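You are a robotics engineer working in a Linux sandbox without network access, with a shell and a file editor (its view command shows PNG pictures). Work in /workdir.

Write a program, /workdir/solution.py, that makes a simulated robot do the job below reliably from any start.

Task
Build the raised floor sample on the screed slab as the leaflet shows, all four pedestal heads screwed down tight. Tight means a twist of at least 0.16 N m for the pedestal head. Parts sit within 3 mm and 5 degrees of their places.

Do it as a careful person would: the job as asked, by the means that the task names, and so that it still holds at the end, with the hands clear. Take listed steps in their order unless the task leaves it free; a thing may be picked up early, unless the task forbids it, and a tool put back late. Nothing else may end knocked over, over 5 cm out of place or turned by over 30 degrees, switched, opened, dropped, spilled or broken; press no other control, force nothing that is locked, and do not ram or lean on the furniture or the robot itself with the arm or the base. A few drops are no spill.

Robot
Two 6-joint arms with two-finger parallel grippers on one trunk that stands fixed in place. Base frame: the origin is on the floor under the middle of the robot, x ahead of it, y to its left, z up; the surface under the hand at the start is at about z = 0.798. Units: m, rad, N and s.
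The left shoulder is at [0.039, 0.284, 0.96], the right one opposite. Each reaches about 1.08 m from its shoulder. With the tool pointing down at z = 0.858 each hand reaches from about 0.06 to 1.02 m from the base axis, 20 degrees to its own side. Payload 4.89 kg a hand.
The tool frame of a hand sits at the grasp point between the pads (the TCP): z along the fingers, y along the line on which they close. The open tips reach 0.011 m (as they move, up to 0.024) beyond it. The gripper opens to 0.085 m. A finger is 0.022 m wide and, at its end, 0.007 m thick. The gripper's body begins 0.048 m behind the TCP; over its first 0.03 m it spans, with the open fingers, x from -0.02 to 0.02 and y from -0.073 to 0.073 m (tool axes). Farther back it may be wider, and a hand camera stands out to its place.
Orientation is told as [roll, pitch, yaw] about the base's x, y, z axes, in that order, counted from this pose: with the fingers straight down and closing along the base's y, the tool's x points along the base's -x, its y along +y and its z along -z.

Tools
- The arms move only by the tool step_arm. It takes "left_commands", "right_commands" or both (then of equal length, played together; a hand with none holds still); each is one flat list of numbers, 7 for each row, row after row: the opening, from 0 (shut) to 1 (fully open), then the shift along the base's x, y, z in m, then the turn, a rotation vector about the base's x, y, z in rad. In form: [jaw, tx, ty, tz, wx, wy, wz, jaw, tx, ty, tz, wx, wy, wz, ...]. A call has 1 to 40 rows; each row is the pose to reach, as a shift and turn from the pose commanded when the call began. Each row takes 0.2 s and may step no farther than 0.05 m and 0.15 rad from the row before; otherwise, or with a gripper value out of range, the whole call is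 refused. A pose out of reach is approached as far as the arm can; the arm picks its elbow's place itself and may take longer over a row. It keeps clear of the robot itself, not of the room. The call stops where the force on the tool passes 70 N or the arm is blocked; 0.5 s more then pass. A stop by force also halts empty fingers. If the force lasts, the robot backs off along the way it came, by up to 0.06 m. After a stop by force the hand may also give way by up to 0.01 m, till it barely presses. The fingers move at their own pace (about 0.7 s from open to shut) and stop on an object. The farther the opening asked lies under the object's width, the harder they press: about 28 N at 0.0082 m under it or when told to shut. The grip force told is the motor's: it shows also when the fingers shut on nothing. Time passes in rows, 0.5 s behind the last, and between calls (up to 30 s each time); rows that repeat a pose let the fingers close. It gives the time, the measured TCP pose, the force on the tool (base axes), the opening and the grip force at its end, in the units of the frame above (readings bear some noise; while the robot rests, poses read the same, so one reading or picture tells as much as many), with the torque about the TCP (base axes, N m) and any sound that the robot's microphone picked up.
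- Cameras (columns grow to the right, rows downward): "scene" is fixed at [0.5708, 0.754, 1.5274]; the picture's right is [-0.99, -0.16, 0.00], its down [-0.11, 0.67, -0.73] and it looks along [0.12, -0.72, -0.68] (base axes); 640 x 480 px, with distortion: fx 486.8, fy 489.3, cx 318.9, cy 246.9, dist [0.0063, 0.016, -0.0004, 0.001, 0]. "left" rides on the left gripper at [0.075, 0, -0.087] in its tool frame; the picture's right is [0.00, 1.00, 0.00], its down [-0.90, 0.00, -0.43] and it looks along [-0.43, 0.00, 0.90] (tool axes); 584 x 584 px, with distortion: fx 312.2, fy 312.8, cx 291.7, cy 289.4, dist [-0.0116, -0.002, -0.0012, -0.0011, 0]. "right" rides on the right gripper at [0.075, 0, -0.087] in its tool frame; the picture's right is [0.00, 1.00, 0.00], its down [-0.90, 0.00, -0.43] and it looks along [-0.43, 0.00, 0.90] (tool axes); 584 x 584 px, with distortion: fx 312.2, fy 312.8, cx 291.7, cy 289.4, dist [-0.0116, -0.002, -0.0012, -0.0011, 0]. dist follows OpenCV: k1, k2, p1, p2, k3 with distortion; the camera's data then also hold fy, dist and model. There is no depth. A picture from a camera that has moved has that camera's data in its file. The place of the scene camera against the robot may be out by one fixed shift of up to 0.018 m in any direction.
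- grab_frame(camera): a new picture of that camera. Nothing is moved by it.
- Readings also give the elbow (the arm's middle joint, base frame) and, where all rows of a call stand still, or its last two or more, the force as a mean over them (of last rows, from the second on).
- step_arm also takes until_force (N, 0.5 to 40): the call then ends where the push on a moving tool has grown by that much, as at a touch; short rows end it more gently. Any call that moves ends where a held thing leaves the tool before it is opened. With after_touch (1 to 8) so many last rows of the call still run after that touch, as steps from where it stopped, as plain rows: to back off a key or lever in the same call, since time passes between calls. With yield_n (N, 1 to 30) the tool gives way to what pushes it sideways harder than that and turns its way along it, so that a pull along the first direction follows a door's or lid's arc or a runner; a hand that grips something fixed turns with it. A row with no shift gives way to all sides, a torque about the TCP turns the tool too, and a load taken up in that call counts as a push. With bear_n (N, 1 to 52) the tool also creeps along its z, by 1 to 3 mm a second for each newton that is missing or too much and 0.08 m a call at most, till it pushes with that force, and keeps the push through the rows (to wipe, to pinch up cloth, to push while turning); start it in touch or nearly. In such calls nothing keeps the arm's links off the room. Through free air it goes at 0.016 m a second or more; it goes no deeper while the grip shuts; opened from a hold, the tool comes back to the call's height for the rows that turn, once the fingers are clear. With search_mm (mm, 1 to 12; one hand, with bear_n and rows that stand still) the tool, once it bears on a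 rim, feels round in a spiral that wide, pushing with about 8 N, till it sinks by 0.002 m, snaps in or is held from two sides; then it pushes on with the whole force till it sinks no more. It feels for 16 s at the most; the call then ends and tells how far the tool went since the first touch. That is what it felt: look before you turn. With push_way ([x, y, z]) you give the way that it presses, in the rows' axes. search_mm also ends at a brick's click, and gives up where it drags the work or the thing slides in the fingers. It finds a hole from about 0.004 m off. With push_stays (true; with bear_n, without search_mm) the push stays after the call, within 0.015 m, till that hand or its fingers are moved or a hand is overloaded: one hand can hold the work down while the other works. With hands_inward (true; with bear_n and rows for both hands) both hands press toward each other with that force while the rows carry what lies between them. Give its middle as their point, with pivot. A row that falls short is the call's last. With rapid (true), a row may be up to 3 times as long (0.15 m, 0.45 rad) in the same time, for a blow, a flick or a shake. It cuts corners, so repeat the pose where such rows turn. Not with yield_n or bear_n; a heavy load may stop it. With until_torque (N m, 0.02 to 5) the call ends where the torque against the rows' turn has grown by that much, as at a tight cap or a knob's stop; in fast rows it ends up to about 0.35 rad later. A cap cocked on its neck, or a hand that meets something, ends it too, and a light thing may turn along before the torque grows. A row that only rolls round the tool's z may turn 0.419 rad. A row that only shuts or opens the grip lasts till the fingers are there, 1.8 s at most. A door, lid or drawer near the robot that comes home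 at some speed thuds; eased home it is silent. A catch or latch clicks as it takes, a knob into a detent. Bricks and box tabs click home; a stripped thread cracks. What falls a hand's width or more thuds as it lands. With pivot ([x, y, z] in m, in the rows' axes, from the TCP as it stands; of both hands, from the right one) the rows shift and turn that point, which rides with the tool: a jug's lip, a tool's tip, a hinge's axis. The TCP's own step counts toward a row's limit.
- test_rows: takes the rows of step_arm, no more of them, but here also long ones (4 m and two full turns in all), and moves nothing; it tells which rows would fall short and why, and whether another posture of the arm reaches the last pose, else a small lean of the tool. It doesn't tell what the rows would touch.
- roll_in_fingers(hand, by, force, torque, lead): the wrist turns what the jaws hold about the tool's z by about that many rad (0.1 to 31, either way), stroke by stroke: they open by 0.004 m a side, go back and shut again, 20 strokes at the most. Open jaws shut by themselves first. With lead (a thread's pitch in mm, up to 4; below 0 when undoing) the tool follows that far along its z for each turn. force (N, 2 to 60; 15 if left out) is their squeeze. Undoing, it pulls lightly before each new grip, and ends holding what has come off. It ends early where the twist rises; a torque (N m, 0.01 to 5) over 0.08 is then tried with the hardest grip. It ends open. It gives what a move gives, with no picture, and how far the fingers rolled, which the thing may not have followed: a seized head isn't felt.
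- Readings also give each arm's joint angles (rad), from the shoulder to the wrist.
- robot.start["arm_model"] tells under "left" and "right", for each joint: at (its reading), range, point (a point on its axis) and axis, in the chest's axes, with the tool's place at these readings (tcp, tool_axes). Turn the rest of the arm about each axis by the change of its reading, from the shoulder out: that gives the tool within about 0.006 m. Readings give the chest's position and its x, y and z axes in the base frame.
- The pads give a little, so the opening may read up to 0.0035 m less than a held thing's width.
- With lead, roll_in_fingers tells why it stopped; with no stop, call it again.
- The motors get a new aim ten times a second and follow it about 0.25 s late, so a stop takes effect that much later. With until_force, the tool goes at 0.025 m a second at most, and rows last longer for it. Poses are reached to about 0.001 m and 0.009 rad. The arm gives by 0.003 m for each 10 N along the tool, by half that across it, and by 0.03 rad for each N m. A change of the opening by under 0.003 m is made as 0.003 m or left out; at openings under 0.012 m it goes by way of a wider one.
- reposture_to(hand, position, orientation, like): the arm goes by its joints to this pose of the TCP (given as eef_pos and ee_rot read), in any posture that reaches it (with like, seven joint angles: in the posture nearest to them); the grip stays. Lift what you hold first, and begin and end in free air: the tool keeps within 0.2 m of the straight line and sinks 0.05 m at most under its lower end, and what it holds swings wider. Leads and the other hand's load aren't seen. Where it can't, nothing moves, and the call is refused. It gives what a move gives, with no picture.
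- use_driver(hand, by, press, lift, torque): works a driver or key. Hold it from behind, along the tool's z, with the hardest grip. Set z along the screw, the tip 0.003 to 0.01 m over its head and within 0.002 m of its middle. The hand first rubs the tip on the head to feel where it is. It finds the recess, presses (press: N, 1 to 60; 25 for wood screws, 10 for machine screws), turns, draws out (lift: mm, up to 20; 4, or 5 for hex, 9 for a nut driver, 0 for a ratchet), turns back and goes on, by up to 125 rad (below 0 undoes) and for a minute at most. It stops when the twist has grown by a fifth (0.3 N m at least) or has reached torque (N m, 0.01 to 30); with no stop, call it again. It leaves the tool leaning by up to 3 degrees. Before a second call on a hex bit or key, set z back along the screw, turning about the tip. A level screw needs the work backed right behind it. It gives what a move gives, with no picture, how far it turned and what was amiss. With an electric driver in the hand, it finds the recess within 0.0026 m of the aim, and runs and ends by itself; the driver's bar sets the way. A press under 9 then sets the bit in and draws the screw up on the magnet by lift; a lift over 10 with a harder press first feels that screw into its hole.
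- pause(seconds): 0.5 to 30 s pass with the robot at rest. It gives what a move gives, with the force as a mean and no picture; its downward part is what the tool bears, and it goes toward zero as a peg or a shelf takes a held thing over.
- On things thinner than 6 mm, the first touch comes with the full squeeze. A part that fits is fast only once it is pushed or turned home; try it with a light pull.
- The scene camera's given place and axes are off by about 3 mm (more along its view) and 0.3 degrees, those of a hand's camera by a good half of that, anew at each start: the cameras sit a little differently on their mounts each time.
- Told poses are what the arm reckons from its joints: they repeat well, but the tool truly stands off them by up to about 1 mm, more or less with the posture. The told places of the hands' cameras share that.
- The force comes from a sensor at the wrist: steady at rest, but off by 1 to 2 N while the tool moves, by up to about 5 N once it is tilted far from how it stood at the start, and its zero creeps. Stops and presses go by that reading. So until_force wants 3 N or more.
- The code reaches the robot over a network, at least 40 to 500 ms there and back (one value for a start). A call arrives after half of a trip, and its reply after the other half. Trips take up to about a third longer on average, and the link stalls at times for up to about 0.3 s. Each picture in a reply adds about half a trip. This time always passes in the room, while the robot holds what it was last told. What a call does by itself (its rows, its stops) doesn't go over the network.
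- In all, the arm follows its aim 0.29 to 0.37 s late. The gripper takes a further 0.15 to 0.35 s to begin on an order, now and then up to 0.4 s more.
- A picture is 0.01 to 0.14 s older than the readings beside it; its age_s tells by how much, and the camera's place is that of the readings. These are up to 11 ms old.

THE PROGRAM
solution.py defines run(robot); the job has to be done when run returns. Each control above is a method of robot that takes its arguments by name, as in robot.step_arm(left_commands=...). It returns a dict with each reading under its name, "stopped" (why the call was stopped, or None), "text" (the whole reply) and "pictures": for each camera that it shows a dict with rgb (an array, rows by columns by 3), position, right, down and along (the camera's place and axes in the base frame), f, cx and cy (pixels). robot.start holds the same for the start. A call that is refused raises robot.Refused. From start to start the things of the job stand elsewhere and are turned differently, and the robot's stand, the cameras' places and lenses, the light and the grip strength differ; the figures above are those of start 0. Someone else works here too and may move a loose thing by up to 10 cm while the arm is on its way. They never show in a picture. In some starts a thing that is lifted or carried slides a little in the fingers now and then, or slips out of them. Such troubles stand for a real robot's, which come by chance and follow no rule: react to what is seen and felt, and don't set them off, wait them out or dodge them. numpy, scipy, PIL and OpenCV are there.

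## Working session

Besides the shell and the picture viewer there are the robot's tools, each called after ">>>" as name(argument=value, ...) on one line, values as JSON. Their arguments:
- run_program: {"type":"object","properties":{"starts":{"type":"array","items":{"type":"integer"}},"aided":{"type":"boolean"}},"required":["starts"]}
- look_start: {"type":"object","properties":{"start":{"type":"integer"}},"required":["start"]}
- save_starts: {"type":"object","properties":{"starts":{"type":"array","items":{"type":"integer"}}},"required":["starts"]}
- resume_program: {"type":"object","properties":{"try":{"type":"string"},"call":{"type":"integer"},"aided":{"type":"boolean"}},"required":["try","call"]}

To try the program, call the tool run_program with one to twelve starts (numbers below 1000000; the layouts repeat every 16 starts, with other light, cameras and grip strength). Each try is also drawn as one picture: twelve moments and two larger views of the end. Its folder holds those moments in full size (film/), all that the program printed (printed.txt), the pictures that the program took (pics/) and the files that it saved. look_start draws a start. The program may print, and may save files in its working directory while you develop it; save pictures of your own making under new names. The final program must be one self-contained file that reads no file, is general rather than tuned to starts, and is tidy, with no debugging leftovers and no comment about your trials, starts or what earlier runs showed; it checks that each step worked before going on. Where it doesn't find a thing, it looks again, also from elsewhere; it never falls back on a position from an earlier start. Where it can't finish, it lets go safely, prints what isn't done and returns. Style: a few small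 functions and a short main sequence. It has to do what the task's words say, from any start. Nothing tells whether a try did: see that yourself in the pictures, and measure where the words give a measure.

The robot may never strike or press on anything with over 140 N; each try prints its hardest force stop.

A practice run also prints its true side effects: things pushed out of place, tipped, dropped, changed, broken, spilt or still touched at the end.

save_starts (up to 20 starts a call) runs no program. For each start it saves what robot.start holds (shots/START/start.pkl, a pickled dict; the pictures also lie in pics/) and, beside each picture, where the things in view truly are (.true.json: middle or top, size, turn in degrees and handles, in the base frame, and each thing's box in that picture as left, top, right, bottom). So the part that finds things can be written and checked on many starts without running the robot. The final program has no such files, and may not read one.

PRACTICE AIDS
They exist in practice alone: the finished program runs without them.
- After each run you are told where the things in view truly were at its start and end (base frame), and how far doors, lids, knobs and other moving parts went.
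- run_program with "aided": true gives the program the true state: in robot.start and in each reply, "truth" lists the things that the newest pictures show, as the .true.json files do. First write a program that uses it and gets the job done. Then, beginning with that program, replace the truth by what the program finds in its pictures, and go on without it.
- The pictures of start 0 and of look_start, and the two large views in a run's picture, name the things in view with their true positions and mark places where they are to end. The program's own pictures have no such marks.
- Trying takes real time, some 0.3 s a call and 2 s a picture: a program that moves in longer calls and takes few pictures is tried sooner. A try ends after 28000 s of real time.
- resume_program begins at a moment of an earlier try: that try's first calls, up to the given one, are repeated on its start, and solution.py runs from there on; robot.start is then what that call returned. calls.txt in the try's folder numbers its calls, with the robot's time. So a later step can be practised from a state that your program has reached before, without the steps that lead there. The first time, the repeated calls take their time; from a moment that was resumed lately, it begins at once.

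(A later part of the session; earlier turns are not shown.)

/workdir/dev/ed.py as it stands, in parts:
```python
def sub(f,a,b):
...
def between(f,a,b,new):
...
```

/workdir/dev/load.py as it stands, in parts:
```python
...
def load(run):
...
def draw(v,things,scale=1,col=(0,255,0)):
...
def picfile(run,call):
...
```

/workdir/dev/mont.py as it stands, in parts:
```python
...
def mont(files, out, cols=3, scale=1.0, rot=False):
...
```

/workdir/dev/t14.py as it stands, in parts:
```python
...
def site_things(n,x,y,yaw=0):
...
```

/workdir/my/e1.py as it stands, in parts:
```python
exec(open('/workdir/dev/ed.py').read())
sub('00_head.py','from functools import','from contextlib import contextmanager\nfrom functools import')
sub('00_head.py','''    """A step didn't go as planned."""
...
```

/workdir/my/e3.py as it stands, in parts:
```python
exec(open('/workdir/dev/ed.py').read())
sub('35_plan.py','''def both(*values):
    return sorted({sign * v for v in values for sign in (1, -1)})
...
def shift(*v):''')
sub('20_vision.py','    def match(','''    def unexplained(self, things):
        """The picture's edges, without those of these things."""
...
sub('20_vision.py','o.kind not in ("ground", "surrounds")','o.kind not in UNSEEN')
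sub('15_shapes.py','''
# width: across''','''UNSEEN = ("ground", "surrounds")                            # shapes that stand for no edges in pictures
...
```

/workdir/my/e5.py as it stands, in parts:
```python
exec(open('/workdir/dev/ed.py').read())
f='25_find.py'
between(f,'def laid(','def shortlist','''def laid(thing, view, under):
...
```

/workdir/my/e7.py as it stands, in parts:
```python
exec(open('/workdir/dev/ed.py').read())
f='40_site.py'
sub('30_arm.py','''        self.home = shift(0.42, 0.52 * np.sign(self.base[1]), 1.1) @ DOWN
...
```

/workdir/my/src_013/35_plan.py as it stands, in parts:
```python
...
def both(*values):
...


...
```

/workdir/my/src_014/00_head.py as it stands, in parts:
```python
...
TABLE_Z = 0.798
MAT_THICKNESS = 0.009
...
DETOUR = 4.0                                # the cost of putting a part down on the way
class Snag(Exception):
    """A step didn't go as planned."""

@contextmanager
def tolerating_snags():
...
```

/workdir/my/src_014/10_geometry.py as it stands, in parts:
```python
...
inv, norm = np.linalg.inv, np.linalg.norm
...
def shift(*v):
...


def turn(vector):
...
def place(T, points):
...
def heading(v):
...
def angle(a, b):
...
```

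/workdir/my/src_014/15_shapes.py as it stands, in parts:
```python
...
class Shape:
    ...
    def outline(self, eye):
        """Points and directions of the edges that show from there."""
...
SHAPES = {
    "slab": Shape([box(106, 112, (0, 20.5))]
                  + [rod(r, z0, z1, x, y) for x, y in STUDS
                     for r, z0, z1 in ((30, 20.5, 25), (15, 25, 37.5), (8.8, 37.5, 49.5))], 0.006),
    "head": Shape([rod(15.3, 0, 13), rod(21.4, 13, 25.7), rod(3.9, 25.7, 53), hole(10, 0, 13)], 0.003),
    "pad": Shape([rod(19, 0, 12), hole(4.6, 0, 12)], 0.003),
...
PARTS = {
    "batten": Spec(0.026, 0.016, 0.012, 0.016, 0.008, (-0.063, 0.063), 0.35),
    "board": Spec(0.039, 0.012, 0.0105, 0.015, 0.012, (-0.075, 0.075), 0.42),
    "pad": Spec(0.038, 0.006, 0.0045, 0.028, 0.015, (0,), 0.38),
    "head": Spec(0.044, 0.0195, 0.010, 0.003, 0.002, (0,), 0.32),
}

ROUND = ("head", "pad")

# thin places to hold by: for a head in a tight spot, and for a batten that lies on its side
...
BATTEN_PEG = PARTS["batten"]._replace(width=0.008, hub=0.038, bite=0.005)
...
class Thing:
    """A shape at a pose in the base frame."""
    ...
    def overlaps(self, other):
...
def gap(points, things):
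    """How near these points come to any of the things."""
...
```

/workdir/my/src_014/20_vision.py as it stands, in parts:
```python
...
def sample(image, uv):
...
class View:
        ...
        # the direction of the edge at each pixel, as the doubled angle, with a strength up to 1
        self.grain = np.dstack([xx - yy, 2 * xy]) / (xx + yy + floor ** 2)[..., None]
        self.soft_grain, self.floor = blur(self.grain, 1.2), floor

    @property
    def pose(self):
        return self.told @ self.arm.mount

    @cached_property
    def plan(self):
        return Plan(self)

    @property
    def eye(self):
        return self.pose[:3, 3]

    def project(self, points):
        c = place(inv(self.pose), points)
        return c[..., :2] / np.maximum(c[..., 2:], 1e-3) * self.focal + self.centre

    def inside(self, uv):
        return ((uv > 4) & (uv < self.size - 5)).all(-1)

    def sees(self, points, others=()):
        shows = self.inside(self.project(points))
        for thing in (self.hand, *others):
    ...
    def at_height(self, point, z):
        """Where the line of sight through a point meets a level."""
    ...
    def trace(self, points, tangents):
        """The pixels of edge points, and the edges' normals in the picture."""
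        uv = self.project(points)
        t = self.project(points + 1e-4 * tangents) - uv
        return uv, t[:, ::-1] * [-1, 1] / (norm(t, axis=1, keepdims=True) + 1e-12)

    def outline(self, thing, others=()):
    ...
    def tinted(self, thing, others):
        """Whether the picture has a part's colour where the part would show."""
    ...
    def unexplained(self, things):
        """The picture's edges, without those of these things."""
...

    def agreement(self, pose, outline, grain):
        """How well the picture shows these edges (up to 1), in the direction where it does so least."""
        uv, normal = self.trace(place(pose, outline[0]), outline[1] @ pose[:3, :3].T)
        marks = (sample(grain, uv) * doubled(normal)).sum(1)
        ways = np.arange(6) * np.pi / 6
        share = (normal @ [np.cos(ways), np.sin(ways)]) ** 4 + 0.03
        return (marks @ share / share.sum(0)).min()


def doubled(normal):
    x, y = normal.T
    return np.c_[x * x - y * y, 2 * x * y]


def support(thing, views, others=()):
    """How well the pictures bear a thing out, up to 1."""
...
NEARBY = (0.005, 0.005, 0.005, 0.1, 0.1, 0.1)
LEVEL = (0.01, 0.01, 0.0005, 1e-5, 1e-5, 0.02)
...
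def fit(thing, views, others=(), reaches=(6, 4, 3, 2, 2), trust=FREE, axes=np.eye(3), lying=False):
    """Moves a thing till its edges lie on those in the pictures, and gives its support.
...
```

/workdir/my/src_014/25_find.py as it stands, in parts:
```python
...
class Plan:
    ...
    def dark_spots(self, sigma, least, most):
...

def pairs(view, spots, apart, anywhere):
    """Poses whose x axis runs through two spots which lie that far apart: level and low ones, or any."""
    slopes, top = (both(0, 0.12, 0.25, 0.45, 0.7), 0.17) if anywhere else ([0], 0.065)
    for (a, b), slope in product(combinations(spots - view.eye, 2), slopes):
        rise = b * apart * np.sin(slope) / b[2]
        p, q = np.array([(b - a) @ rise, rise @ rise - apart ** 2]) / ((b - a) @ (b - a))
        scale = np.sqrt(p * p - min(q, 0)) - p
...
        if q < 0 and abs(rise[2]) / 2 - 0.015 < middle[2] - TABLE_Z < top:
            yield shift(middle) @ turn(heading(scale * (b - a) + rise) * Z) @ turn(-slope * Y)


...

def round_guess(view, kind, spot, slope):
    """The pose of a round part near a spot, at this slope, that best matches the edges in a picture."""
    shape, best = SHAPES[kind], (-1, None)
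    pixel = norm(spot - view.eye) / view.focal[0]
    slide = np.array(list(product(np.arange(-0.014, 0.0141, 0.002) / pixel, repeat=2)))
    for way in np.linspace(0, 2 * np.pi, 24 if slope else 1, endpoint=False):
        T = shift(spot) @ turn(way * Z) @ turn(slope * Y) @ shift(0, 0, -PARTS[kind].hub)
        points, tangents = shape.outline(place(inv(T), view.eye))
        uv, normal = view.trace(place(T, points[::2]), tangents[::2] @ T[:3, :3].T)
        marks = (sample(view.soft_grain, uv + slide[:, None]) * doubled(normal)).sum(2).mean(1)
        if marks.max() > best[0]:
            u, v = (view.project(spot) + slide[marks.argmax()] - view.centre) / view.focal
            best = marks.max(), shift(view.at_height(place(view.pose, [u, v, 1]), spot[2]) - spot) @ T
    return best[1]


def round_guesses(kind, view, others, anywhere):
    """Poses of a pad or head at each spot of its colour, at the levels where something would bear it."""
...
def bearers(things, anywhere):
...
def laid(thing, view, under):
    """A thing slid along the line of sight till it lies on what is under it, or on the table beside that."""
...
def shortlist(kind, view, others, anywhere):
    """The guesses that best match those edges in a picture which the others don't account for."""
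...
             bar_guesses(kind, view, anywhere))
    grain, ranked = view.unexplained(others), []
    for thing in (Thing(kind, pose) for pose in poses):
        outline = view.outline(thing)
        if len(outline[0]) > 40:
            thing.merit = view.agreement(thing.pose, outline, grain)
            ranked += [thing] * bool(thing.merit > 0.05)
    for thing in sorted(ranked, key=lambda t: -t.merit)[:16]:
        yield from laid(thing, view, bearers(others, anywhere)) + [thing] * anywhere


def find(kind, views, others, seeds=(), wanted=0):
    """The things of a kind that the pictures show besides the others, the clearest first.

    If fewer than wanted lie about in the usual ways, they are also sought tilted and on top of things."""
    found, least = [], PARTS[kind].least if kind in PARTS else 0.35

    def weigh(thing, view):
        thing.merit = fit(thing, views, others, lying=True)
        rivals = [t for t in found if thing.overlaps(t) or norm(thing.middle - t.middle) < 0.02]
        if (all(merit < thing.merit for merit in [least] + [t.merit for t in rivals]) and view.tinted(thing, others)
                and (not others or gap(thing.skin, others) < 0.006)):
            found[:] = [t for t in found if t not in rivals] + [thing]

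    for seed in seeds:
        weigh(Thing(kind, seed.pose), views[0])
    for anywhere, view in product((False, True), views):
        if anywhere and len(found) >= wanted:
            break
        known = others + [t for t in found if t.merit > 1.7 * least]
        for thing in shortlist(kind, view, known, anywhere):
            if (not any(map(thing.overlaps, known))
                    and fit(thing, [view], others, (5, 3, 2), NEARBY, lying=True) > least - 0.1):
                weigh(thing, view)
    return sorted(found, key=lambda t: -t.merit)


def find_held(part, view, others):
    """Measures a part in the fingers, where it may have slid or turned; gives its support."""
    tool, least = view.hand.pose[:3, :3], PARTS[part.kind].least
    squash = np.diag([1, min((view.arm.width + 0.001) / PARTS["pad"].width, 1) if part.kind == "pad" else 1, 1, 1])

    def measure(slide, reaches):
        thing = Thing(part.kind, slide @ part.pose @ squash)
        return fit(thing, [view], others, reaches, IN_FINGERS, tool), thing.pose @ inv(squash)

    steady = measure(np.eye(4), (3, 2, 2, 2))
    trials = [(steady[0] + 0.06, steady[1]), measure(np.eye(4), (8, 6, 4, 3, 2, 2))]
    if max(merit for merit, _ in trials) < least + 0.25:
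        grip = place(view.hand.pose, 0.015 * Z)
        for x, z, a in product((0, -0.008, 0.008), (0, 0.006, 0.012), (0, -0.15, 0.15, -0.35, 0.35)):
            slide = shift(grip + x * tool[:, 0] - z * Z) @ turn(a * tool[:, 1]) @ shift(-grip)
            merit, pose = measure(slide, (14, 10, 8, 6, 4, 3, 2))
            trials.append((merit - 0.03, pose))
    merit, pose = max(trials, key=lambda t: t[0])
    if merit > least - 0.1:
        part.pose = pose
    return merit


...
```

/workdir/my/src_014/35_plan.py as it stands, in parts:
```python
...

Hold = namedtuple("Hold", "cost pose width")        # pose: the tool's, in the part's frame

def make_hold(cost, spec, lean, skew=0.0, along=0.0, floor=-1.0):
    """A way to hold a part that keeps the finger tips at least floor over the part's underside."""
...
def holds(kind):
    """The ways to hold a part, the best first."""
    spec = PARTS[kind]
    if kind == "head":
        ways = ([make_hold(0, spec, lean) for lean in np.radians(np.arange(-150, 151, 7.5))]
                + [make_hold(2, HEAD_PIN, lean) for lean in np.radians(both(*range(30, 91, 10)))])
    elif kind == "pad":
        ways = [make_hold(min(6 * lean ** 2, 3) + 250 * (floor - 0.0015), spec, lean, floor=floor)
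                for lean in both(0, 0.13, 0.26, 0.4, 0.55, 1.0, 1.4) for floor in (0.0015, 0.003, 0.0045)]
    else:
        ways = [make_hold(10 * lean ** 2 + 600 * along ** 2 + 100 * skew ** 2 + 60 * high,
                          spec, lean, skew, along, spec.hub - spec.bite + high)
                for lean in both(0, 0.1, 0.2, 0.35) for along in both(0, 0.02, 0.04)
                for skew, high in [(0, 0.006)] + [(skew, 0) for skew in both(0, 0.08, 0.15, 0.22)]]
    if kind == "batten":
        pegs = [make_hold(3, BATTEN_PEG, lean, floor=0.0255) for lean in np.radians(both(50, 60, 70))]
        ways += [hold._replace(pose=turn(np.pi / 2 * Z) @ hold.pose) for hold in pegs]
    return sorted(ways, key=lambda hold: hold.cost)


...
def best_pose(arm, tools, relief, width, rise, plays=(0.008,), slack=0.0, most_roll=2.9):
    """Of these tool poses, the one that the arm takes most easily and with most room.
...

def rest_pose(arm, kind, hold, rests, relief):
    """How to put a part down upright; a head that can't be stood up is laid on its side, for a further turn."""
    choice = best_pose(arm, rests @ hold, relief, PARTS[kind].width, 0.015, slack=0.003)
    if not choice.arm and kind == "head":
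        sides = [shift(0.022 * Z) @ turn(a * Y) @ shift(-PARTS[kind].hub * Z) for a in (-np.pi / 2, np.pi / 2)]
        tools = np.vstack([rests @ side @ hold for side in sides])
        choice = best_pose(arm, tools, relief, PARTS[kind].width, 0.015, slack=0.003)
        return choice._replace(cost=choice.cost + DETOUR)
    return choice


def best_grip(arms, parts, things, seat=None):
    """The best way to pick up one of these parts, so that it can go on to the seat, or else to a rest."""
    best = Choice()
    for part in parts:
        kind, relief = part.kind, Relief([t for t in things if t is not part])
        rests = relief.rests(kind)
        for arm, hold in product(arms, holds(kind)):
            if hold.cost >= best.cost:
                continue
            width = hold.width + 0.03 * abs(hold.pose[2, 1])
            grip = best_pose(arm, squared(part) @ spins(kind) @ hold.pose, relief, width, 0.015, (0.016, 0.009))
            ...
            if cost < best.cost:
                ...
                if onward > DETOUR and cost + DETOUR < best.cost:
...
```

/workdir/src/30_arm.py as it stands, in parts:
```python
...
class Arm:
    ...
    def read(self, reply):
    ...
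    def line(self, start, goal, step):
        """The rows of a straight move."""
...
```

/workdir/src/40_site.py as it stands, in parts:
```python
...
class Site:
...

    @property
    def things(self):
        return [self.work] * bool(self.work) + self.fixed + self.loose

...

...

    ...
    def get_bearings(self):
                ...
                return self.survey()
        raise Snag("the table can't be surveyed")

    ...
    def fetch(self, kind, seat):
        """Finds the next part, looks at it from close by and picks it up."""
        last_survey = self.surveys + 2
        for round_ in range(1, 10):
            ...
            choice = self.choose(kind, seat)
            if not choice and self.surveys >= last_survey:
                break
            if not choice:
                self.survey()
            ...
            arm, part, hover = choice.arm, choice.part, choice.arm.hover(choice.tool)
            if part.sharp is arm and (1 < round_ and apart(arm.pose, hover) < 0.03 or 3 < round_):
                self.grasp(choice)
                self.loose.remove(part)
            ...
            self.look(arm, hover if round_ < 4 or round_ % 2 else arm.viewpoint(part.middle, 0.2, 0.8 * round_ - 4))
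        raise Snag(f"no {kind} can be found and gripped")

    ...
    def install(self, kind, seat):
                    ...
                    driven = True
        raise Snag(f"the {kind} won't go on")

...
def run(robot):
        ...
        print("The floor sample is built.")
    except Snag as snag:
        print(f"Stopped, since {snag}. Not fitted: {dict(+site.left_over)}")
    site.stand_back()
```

View /workdir/my/m1.png

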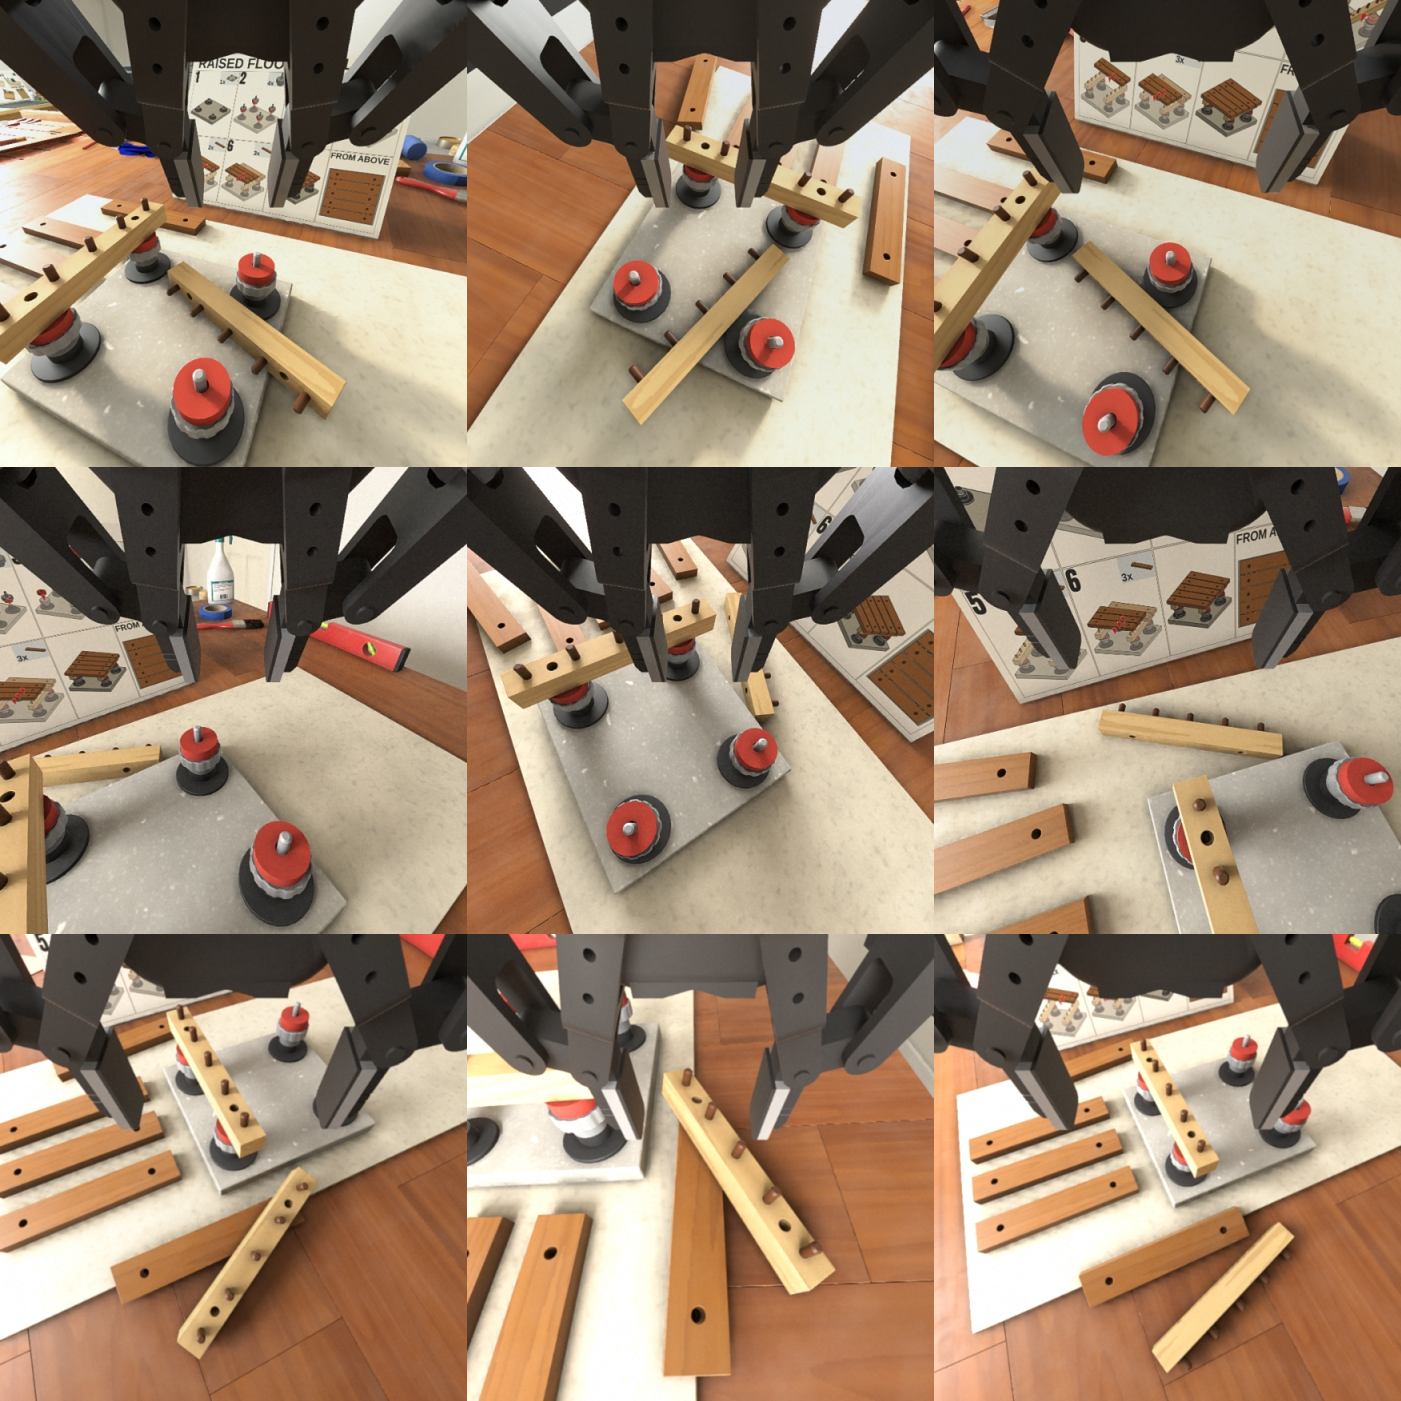

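```bash
cd /workdir; grep -B12 -A4 "didn't get" runs/015_start76/log.txt | grep -v "  snap" | cut -c1-330; python -c "
import cv2; print(cv2.__version__); print(cv2.createLineSegmentDetector())"
```

```text
[323 t1019] find_seated 0.89 err [0.9, 1.2, -2.5] tilt 0/0 (0.0s)
[323 t1019] inspect height -1.7 (0.1s)
[323 t1019] install ======== pad {'head': 0, 'pad': 0, 'batten': 2, 'board': 5} empty next seat batten 0.00 (1.3s)
[323 t1019] choose batten left cost 1.2 at [652.3, -56.0, 825.4] tilt 0 lean 0 slant -0.01 open 0.042 hold [0.0, 0.0, 28.0]  (0.7s)
[326 t1030] look {'batten': 2, 'board': 5} lost 0 sharp ['batten 0.73'] (1.2s)
[326 t1030] choose batten left cost 0.3 at [652.5, -55.7, 825.5] tilt 0 lean 0 slant 0.00 open 0.042 hold [0.0, 0.0, 28.0]  err [0.5, 0.3, -0.5] tilt 0/0 (0.2s)
[328 t1036]    step_arm left {'until_force': 5} [652.7, -56.0, 834.1] F [-0.5, 0.0, 0.6] w 0.0425 None []
[329 t1038] grasp w 0.026 off [0.2, -0.2, -0.3] (0.0s)
[331 t1039] find_held 0.78 in tool [0.3, 0.3, 8.4] axis [-0.    0.01 -1.  ] w 0.026 err [0.6, 0.8, -0.4] tilt 0/0 (0.0s)
[332 t1047]    step_arm left {} [397.3, -200.3, 925.8] F [0.6, -1.9, 2.2] w 0.026 None ['left hand out of reach, approached as far as the arm can: row 37 (row 37: the arm would meet the other arm; short by 0.027 m and 0.0 rad)']
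[332 t1047] SNAG in go the left arm didn't get there
[334 t1056] find_held 0.76 in tool [1.8, 0.3, 12.7] axis [ 0.01  0.   -1.  ] w 0.026 err [0.0, 0.5, -1.1] tilt 0/0 (0.6s)
[334 t1056] measure_work True 0.72 [652.0, 100.2, 806.9] yaw -0.56 err [1.0, 0.2, -0.1] tilt 0/0 (0.1s)
[335 t1060]    step_arm left {'until_force': 5} [654.8, 174.5, 915.0] F [-0.8, -0.1, 0.2] w 0.026 stopped in row 12 (left hand): the force on the tool changed by as much as was asked; the  []
4.12.0
< cv2.LineSegmentDetector 0x7fc96ec58c10>
```

```bash
cd /workdir; cat > my/e8.py <<'EOF'
exec(open('/workdir/dev/ed.py').read())
f='20_vision.py'
sub(f,'''    @property
    def eye(self):''','''    @cached_property
    def lines(self):
        """The two ends of each long, straight edge, as points on their lines of sight."""
        detector, image = cv2.createLineSegmentDetector(), self.image.clip(0, 255).astype(np.uint8)
        found = [detector.detect(image[..., channel].copy())[0] for channel in range(3)]
        ends = np.array([line for lines in found if lines is not None for line in lines]).reshape(-1, 2, 2)
        return [self.sight(pair) for pair in ends if norm(pair[0] - pair[1]) > 100]

    @property
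    def eye(self):''')
sub(f,'''    def inside(self, uv):''','''    def sight(self, uv):
        """Points on the lines of sight through these pixels."""
        return place(self.pose, np.insert((uv - self.centre) / self.focal, 2, 1, axis=-1))

    def inside(self, uv):''')
sub(f,'''        return uv, t[:, ::-1] * [-1, 1] / (norm(t, axis=1, keepdims=True) + 1e-12)
''','''        return uv, t[..., ::-1] * [-1, 1] / (norm(t, axis=-1, keepdims=True) + 1e-12)
''')
sub(f,'''    x, y = normal.T
    return np.c_[x * x - y * y, 2 * x * y]
''','''    x, y = normal[..., 0], normal[..., 1]
    return np.stack([x * x - y * y, 2 * x * y], -1)
''')
f='25_find.py'
between(f,'def pairs(','def round_guess(','''def rails(view, pairs, apart, anywhere):
    """Poses whose x axis runs through a pair of spots if they lie that far apart: level and low ones, or any."""
    slopes, top = (both(0, 0.12, 0.25, 0.45, 0.7), 0.17) if anywhere else ([0], 0.065)
    for (a, b), slope in product(np.reshape(list(pairs), (-1, 2, 3)) - view.eye, slopes):
        a, b = a / -a[2], b / -b[2]
        rise = -b * apart * np.sin(slope)
        p, q = np.array([(b - a) @ rise, rise @ rise - apart ** 2]) / ((b - a) @ (b - a))
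        scale = np.sqrt(p * p - min(q, 0)) - p
        middle = view.eye + (scale * (a + b) + rise) / 2
        if q < 0 and abs(rise[2]) / 2 - 0.015 < middle[2] - TABLE_Z < top:
            yield shift(middle) @ turn(heading(scale * (b - a) + rise) * Z) @ turn(-slope * Y)


def slab_guesses(view):
    for T in rails(view, combinations(view.plan.dark_spots(0.02, 0.12, 8), 2), 0.15, False):
        foot = T[:3, 3] - 0.028 * Z
        T = shift(view.at_height(foot, TABLE_Z + MAT_THICKNESS) - T[:3, 3]) @ T
        for side in (-1, 1):
            pose = T @ shift(0, side * 0.063, 0) @ turn(np.pi / 2 * Z)
            yield pose if pose[0, 0] > 0 else pose @ turn(np.pi * Z)


def bar_guesses(kind, view, grain, anywhere):
    """The likeliest poses of a board or batten with two holes or pegs on dark spots, or an edge on a line."""
    shape, (x, y, z) = SHAPES[kind], SHAPES[kind].halves[0]
    anchors = [2 * z * Z] + [(peg, 0, 0.033) for peg in both(0.021) if kind == "batten"]
    marks = [(combinations(view.plan.dark_spots(0.003, 0.05, 50), 2), np.ptp(PARTS[kind].holes), anchors)]
    marks += [(view.lines, 2 * x, list(product([0], both(y), (0, 2 * z))))] * anywhere
    poses, merits = [], []
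    for pairs, apart, anchors in marks:
        lines = np.reshape(list(rails(view, pairs, apart, anywhere)), (-1, 4, 4))
        for roll, anchor in product(np.arange(-9, 10) * np.pi / 16 if anywhere else [0], anchors * bool(len(lines))):
            T = lines @ turn(roll * X) @ inv(shift(anchor))
            R = T[:, :3, :3].transpose(0, 2, 1)
            uv, normal = view.trace(shape.points[::5] @ R + T[:, None, :3, 3], shape.tangents[::5] @ R)
            poses.extend(T)
            merits.extend(((sample(grain, uv) * doubled(normal)).sum(2) * view.inside(uv)).mean(1))
    return [poses[k] for k in np.argsort(merits)[-300:]]


''')
sub(f,'''            u, v = (view.project(spot) + slide[marks.argmax()] - view.centre) / view.focal
            best = marks.max(), shift(view.at_height(place(view.pose, [u, v, 1]), spot[2]) - spot) @ T
''','''            seen = view.sight(view.project(spot) + slide[marks.argmax()])
            best = marks.max(), shift(view.at_height(seen, spot[2]) - spot) @ T
''')
between(f,'    poses = (slab_guesses','    for thing in (Thing(kind, pose)','''    grain, ranked = view.unexplained(others), []
    poses = (slab_guesses(view) if kind == "slab" else
             round_guesses(kind, view, others, anywhere) if kind in ROUND else
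             bar_guesses(kind, view, grain, anywhere))
''')
between(f,'def find(','def find_held','''def find(kind, views, others, seeds=(), wanted=0):
    """The things of a kind that the pictures show besides the others, the clearest first.

    If fewer than wanted lie about in the usual ways, they are also sought tilted and on top of things."""
    found, least = [], PARTS[kind].least if kind in PARTS else 0.35

    def weigh(pose, view, lying):
        thing = Thing(kind, pose)
        thing.merit = fit(thing, views, others, lying=lying)
        borne = lying and (not others or gap(thing.skin, others) < 0.006)
        rivals = [t for t in found if thing.overlaps(t) or norm(thing.middle - t.middle) < 0.02]
        bars = [least if borne else CLEAR * least] + [t.merit + 0.1 * (not lying) for t in rivals]
        if thing.merit > max(bars) and view.tinted(thing, others):
            found[:] = [t for t in found if t not in rivals] + [thing]

    for seed, lying in product(seeds, (True, False)):
        weigh(seed.pose, views[0], lying)
    for anywhere, view in product((False, True), views):
        if anywhere and sum(t.merit > least + 0.03 for t in found) >= wanted:
            break
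        known = others + [t for t in found if t.merit > CLEAR * least]
        for thing, lying in shortlist(kind, view, known, anywhere):
            if (not any(map(thing.overlaps, known))
                    and fit(thing, [view], others, (5, 3, 2), NEARBY, lying=lying) > least - 0.1):
                weigh(thing.pose, view, lying)
    return sorted(found, key=lambda t: -t.merit)


''')
sub(f,'''        yield from laid(thing, view, bearers(others, anywhere)) + [thing] * anywhere
''','''        yield from [(t, True) for t in laid(thing, view, bearers(others, anywhere))] + [(thing, False)] * anywhere
''')
sub(f,'''    """The guesses that best match those edges in a picture which the others don't account for."""''',
'''    """The guesses that best match the edges which the others don't account for, and if they touch what is known."""''')
sub('15_shapes.py','''ROUND = ("head", "pad")
''','''CLEAR = 1.7                                 # so many times the least support leaves no doubt
ROUND = ("head", "pad")
''')
f='35_plan.py'
between(f,'    if kind == "batten":\n        pegs','    return sorted(ways','''        _, y, z = SHAPES[kind].halves[0]
        edge = make_hold(4, spec._replace(width=2 * z, hub=y, bite=0.011), 0, along=0.021)
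        ways.append(edge._replace(pose=shift(z * Z) @ turn(np.pi / 2 * X) @ edge.pose))
    if kind == "batten":
        pegs = [make_hold(3, BATTEN_PEG, lean, floor=0.0255) for lean in np.radians(both(50, 60, 70))]
        ways += [hold._replace(pose=turn(np.pi / 2 * Z) @ hold.pose) for hold in pegs]
''')
between(f,'def rest_pose','def best_grip','''def rest_pose(arm, kind, hold, rests, relief):
    """How to put a part down upright; one that can't be stood up is put down tipped, its top not turned away."""
    choice = best_pose(arm, rests @ hold, relief, PARTS[kind].width, 0.015, slack=0.003)
    if choice.arm or kind not in TIPPED:
        return choice
    tips = [turn(sign * TIPPED[kind]) for sign in (-1, 1)]
    poses = np.vstack([rests @ shift(-place(T, SHAPES[kind].skin)[:, 2].min() * Z) @ T for T in tips])
    choice = best_pose(arm, poses[poses[:, 0, 2] < 0.5] @ hold, relief, PARTS[kind].width, 0.015, slack=0.003)
    return choice._replace(cost=choice.cost + DETOUR)


''')
sub(f,'''Hold = namedtuple(''','''# the turns by which parts that can't be stood up at once are put down: on their side, or so that they fall flat
TIPPED = {"head": np.pi / 2 * Y, "batten": np.pi / 2 * X, "board": 0.9 * X}

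Hold = namedtuple(''')
sub('00_head.py','''@contextmanager''','''class Stuck(Exception):
    """The job can't be finished."""


@contextmanager''')
f='40_site.py'
sub(f,'raise Snag("the table can\'t be surveyed")','raise Stuck("the table can\'t be surveyed")')
sub(f,'raise Snag(f"the {kind} won\'t go on")','raise Stuck(f"the {kind} won\'t go on")')
sub(f,'''    except Snag as snag:
        print(f"Stopped, since {snag}.''','''    except Stuck as reason:
        print(f"Stopped, since {reason}.''')
sub(f,'last_survey = self.surveys + 2','last_survey = self.surveys + 3')
sub(f,'''            if not choice and self.surveys >= last_survey:
                break
''','''            if not choice and self.surveys >= last_survey:
                raise Stuck(f"no {kind} can be found that the fingers can get at")
''')
sub(f,'''            if part.sharp is arm and (1 < round_ and apart(arm.pose, hover) < 0.03 or 3 < round_):
''','''            sure = part.sharp is arm and (part.merit > 1.4 * PARTS[part.kind].least or round_ > 6)
            if sure and (1 < round_ and apart(arm.pose, hover) < 0.03 or 3 < round_):
''')
sub(f,'raise Snag(f"no {kind} can be found and gripped")','raise Snag(f"no {kind} can be seen well enough to grip it")')
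EOF
python my/e8.py; cat > dev/t15.py <<'EOF'
exec(open('/workdir/dev/t14.py').read())
def truth(run,call):
    f=open(f'/workdir/runs/{run}/truths.pkl','rb')
    while 1:
        n,t=pickle.load(f)
        if n==call: return t
NAME={'slab':'slab','head':'head','pad':'pad','batten':'batten','board':'floorboard'}
def case(run,calls,n,x,y,kind,wanted,width=.085):
    ims=[]
    for c in calls:
        v=pic(picfile(run,c),width); th=site_things(n,x,y,0); fit(th[0],[v],trust=LEVEL); t0=time.time()
        f=find(kind,[v],th,wanted=wanted); T=[np.array(t['centre']) for t in truth(run,c) if NAME[kind] in t['name']]
        print(run,c,[(round(min([norm(t.middle-p) for p in T]+[9])*1000),float(round(t.merit,2)),round(np.degrees(angle(t.axis,Z)))) for t in f],round(time.time()-t0,1),flush=True); ims.append(draw(v,f))
    return ims
if sys.argv[0].endswith('t15.py'):
    ims=case('013_start60',[338,340,342,344,346],12,.65,.1,'board',3)
    ims+=case('015_start71',[386,388,390],9,.802,-.05,'batten',1)
    ims+=case('015_start72',[352],9,.603,.152,'batten',1)
    ims+=case('015_start75',[349,351,353,355,357,369,371,373],9,.752,.05,'batten',1)
    mont(ims,'my/m1.png',6,.5,True)
EOF
python dev/t15.py
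```

```text
013_start60 338 [(85, 0.81, 51), (92, 0.79, 51), (137, 0.77, 51)] 3.5
013_start60 340 [] 2.3
013_start60 342 [(68, 0.77, 48), (8, 0.45, 0)] 3.2
013_start60 344 [(157, 0.8, 45)] 2.7
013_start60 346 [(121, 0.94, 50), (62, 0.83, 50), (3, 0.77, 1)] 3.6
015_start71 386 [(3, 0.6, 90)] 5.7
015_start71 388 [(2, 0.65, 89)] 7.3
015_start71 390 [(4, 0.59, 93)] 6.8
015_start72 352 [(3, 0.64, 90), (204, 0.5, 102)] 5.9
015_start75 349 [(3, 0.68, 16)] 5.4
015_start75 351 [(3, 0.7, 16)] 2.9
015_start75 353 [(3, 0.71, 16)] 5.6
015_start75 355 [(8, 0.4, 0)] 1.3
015_start75 357 [(3, 0.75, 16)] 3.6
015_start75 369 [] 4.7
015_start75 371 [] 3.0
015_start75 373 [] 2.8
```

View /workdir/my/m1.png

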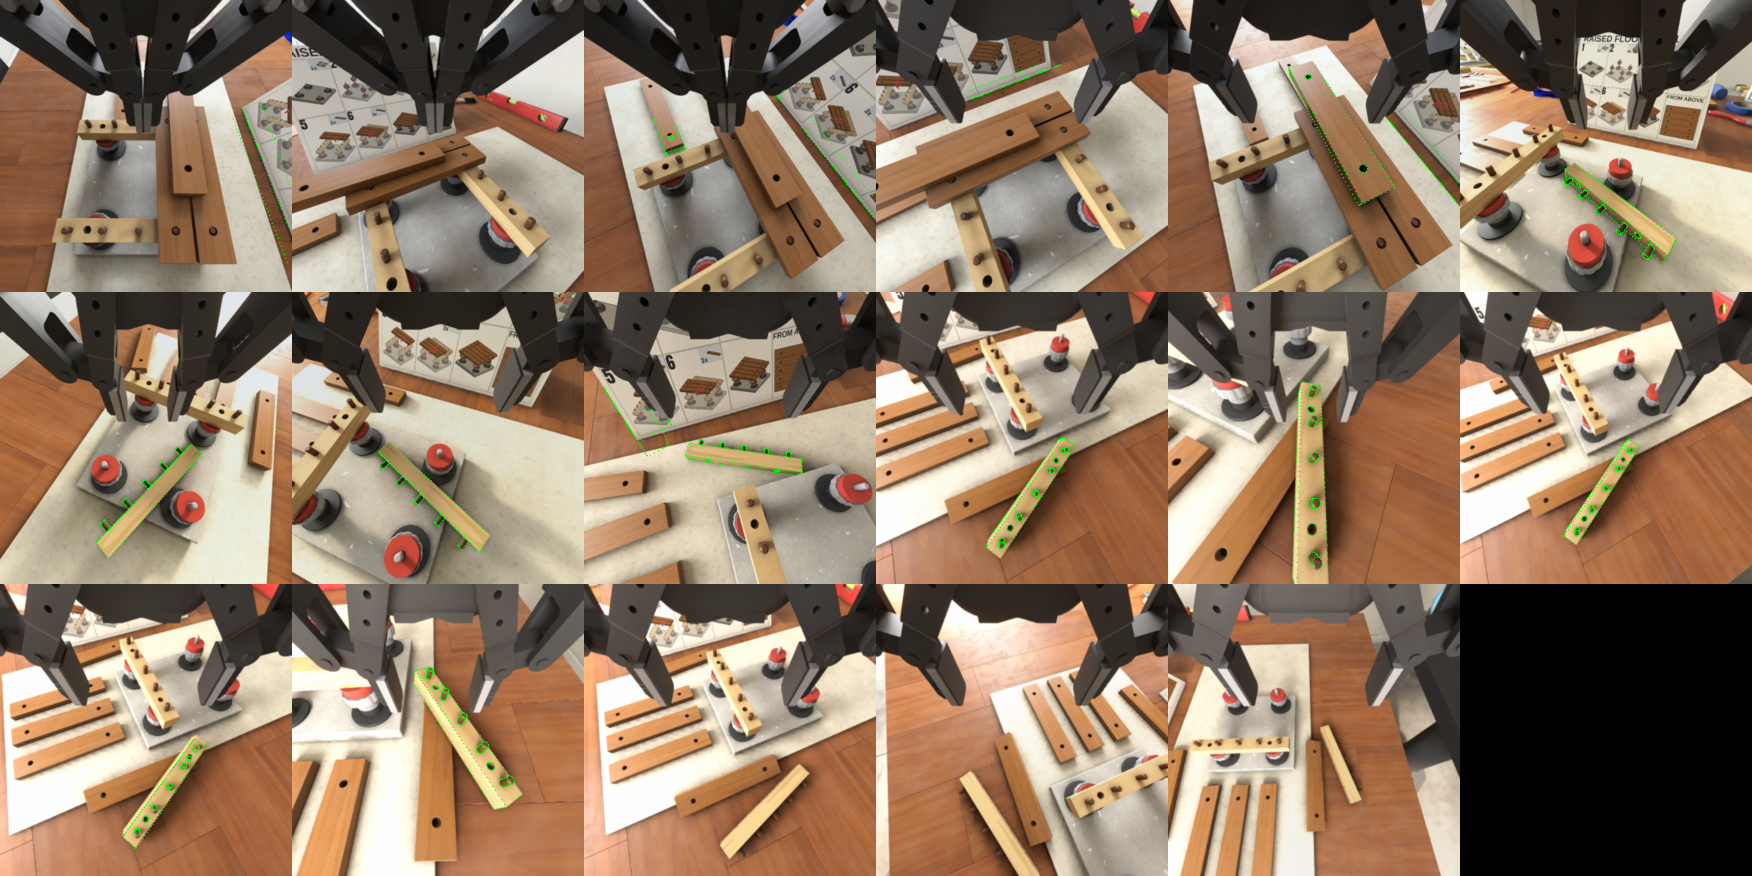

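```bash
cd /workdir; cat > my/t.py <<'EOF'
exec(open('/workdir/dev/t15.py').read())
v=pic(picfile('013_start60',344),.085); th=site_things(12,.65,.1,0); fit(th[0],[v],trust=LEVEL)
for t in find('board',[v],th,wanted=3): print(t.pose.round(3),len(v.outline(t,th)[0]),len(v.outline(t)[0]),len(t.shape.outline(place(inv(t.pose),v.eye))[0]),gap(t.skin,th),v.eye)
ims=[]
for r,c in (('013_start60',344),('013_start60',340),('015_start75',369)):
    v=pic(picfile(r,c),.085); im=draw(v,[])
    for l in v.lines:
        a,b=v.project(l).astype(int); cv2.line(im,a,b,(0,255,0),1); cv2.circle(im,a,2,(0,0,255),-1); cv2.circle(im,b,2,(0,0,255),-1)
    ims.append(im)
mont(ims,'my/m1.png',3,1,True)
EOF
python my/t.py
```

```text
[[-0.047  0.703  0.71   0.857]
 [-0.997 -0.079  0.013  0.019]
 [ 0.065 -0.707  0.705  0.862]
 [ 0.     0.     0.     1.   ]] 147 147 183 0.030795981859018023 [0.6205 0.1262 1.0982]
```

View /workdir/my/m1.png

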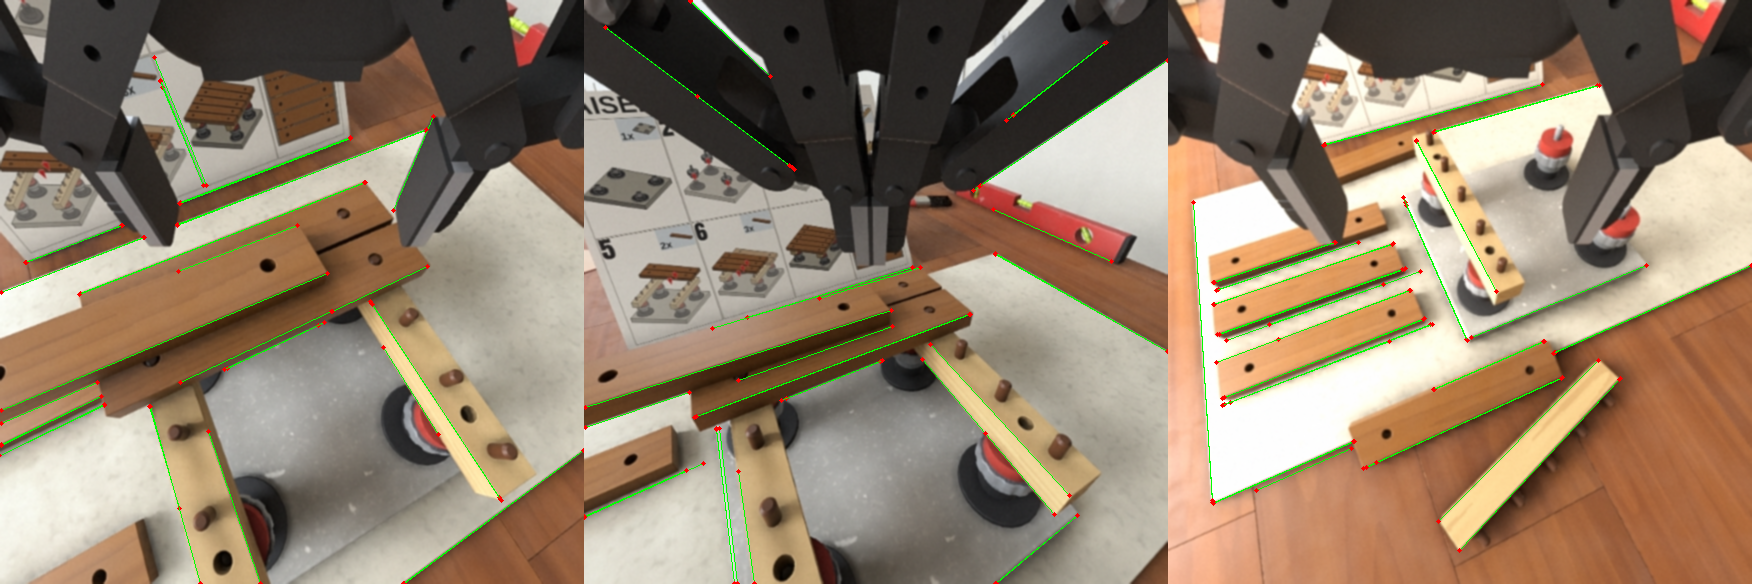

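```bash
cd /workdir; cat > my/t.py <<'EOF'
exec(open('/workdir/dev/t15.py').read())
v=pic(picfile('013_start60',344),.085); th=site_things(12,.65,.1,0); fit(th[0],[v],trust=LEVEL)
f=find('board',[v],th,wanted=3); t=f[0]; print(t.merit,support(t,[v],th), t.shape.solids); o=v.outline(t,th); print(np.unique(o[0][:,1:].round(4),axis=0))
a=draw(v,f,2)
v=pic(picfile('015_start75',369),.085); th=site_things(9,.752,.05,0)
t=Thing('batten',shift(.525,.142,.811)@turn(np.radians(15)*Z)@turn(np.pi/2*X)@shift(0,0,-.019)); print(fit(t,[v],th,lying=True),t.middle)
S=list(shortlist('batten',v,th,True))
for s,l in S[:12]: print(s.middle.round(3),l,round(np.degrees(angle(s.axis,Z))),round(fit(s,[v],th,(5,3,2),NEARBY,lying=l),2))
mont([a[650:1168,350:1168],draw(v,[t],2)[0:518,200:1018]],'my/m1.png',2,1,True)
EOF
python my/t.py
```

```text
0.7971343360322157 0.7971343360322157 [('box', array([0.    , 0.    , 0.0075]), array([0.105 , 0.0195, 0.0075])), ('hole', array([-0.075 ,  0.    ,  0.0075]), array([0.0046, 0.0046, 0.0075])), ('hole', array([0.075 , 0.    , 0.0075]), array([0.0046, 0.0046, 0.0075]))]
[[-0.0195  0.    ]
 [-0.0195  0.015 ]
 [-0.0073  0.    ]
 [-0.0046  0.    ]
 [-0.0044  0.    ]
 [-0.004   0.    ]
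 [-0.0034  0.    ]
 [-0.0027  0.    ]
 [-0.0024  0.    ]
 [-0.0019  0.    ]
 [-0.001   0.    ]
 [ 0.      0.    ]
 [ 0.001   0.    ]
 [ 0.0019  0.    ]
 [ 0.0024  0.    ]
 [ 0.0027  0.    ]
 [ 0.0034  0.    ]
 [ 0.004   0.    ]
 [ 0.0044  0.    ]
 [ 0.0046  0.    ]
 [ 0.0073  0.    ]
 [ 0.0122  0.    ]
 [ 0.0171  0.    ]
 [ 0.0195  0.    ]]
-0.1596017064210075 [0.52240161 0.14261158 0.81533057]
[0.526 0.143 0.814] True 79 0.22
[0.525 0.142 0.81 ] False 79 0.25
[0.526 0.143 0.814] True 79 0.21
[0.526 0.142 0.811] False 79 0.24
[0.525 0.144 0.814] True 79 0.22
[0.525 0.142 0.808] False 79 0.25
[0.526 0.148 0.827] True 79 0.09
[0.524 0.144 0.807] False 79 0.22
[0.53  0.144 0.823] True 90 0.3
[0.529 0.143 0.818] False 90 0.26
[0.53  0.143 0.823] True 90 0.3
[0.53  0.143 0.819] False 90 0.2
```

View /workdir/my/m1.png

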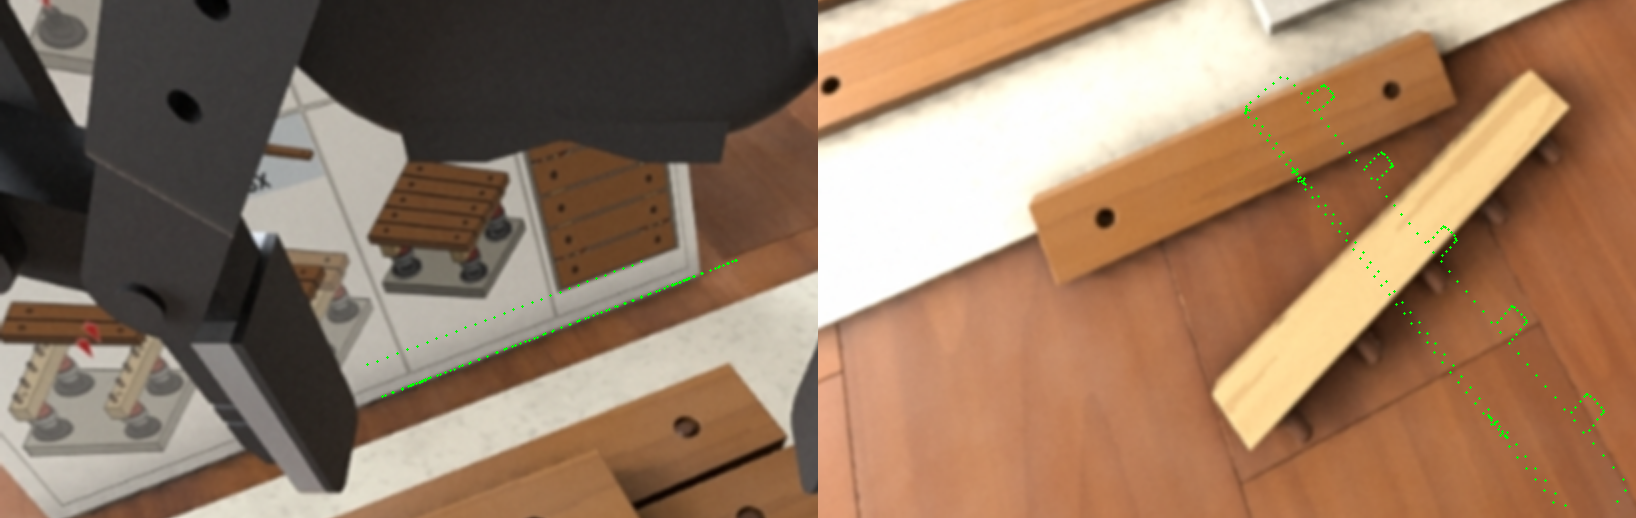

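```bash
cd /workdir; cat > my/e9.py <<'EOF'
exec(open('/workdir/dev/ed.py').read())
f='20_vision.py'
between(f,'    def agreement(','def doubled','''    def agreement(self, poses, outline, grain):
        """How well the picture shows these edges (up to 1), in the direction where it does so least."""
        R = np.swapaxes(poses[..., :3, :3], -1, -2)
        uv, normal = self.trace(outline[0] @ R + poses[..., None, :3, 3], outline[1] @ R)
        marks = (sample(grain, uv) * doubled(normal)).sum(-1) * self.inside(uv)
        ways = np.arange(6) * np.pi / 6
        share = np.square(np.square(normal @ [np.cos(ways), np.sin(ways)])) + 0.03
        return ((marks[..., None] * share).sum(-2) / np.maximum(share.sum(-2), 12)).min(-1)


''')
f='25_find.py'
between(f,'            T = lines @ turn(roll','    return [poses[k]','''            batch = lines @ turn(roll * X) @ inv(shift(anchor))
            poses.extend(batch)
            merits.extend(view.agreement(batch, (shape.points[::4], shape.tangents[::4]), grain))
''')
EOF
python my/e9.py; python dev/t15.py
```

```text
013_start60 338 [] 4.1
013_start60 340 [] 2.8
013_start60 342 [(2, 0.86, 0)] 2.8
013_start60 344 [] 2.7
013_start60 346 [(3, 0.77, 1)] 3.5
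015_start71 386 [(3, 0.6, 90)] 8.9
015_start71 388 [(2, 0.64, 89)] 9.6
015_start71 390 [(4, 0.59, 93)] 8.6
015_start72 352 [(204, 0.5, 102)] 7.7
015_start75 349 [(3, 0.68, 16)] 8.3
015_start75 351 [(3, 0.7, 16)] 3.7
015_start75 353 [(3, 0.71, 16)] 9.0
015_start75 355 [(8, 0.4, 0)] 1.3
015_start75 357 [(3, 0.75, 16)] 4.3
015_start75 369 [] 6.4
015_start75 371 [] 4.8
015_start75 373 [(190, 0.53, 51), (216, 0.48, 52)] 5.0
```

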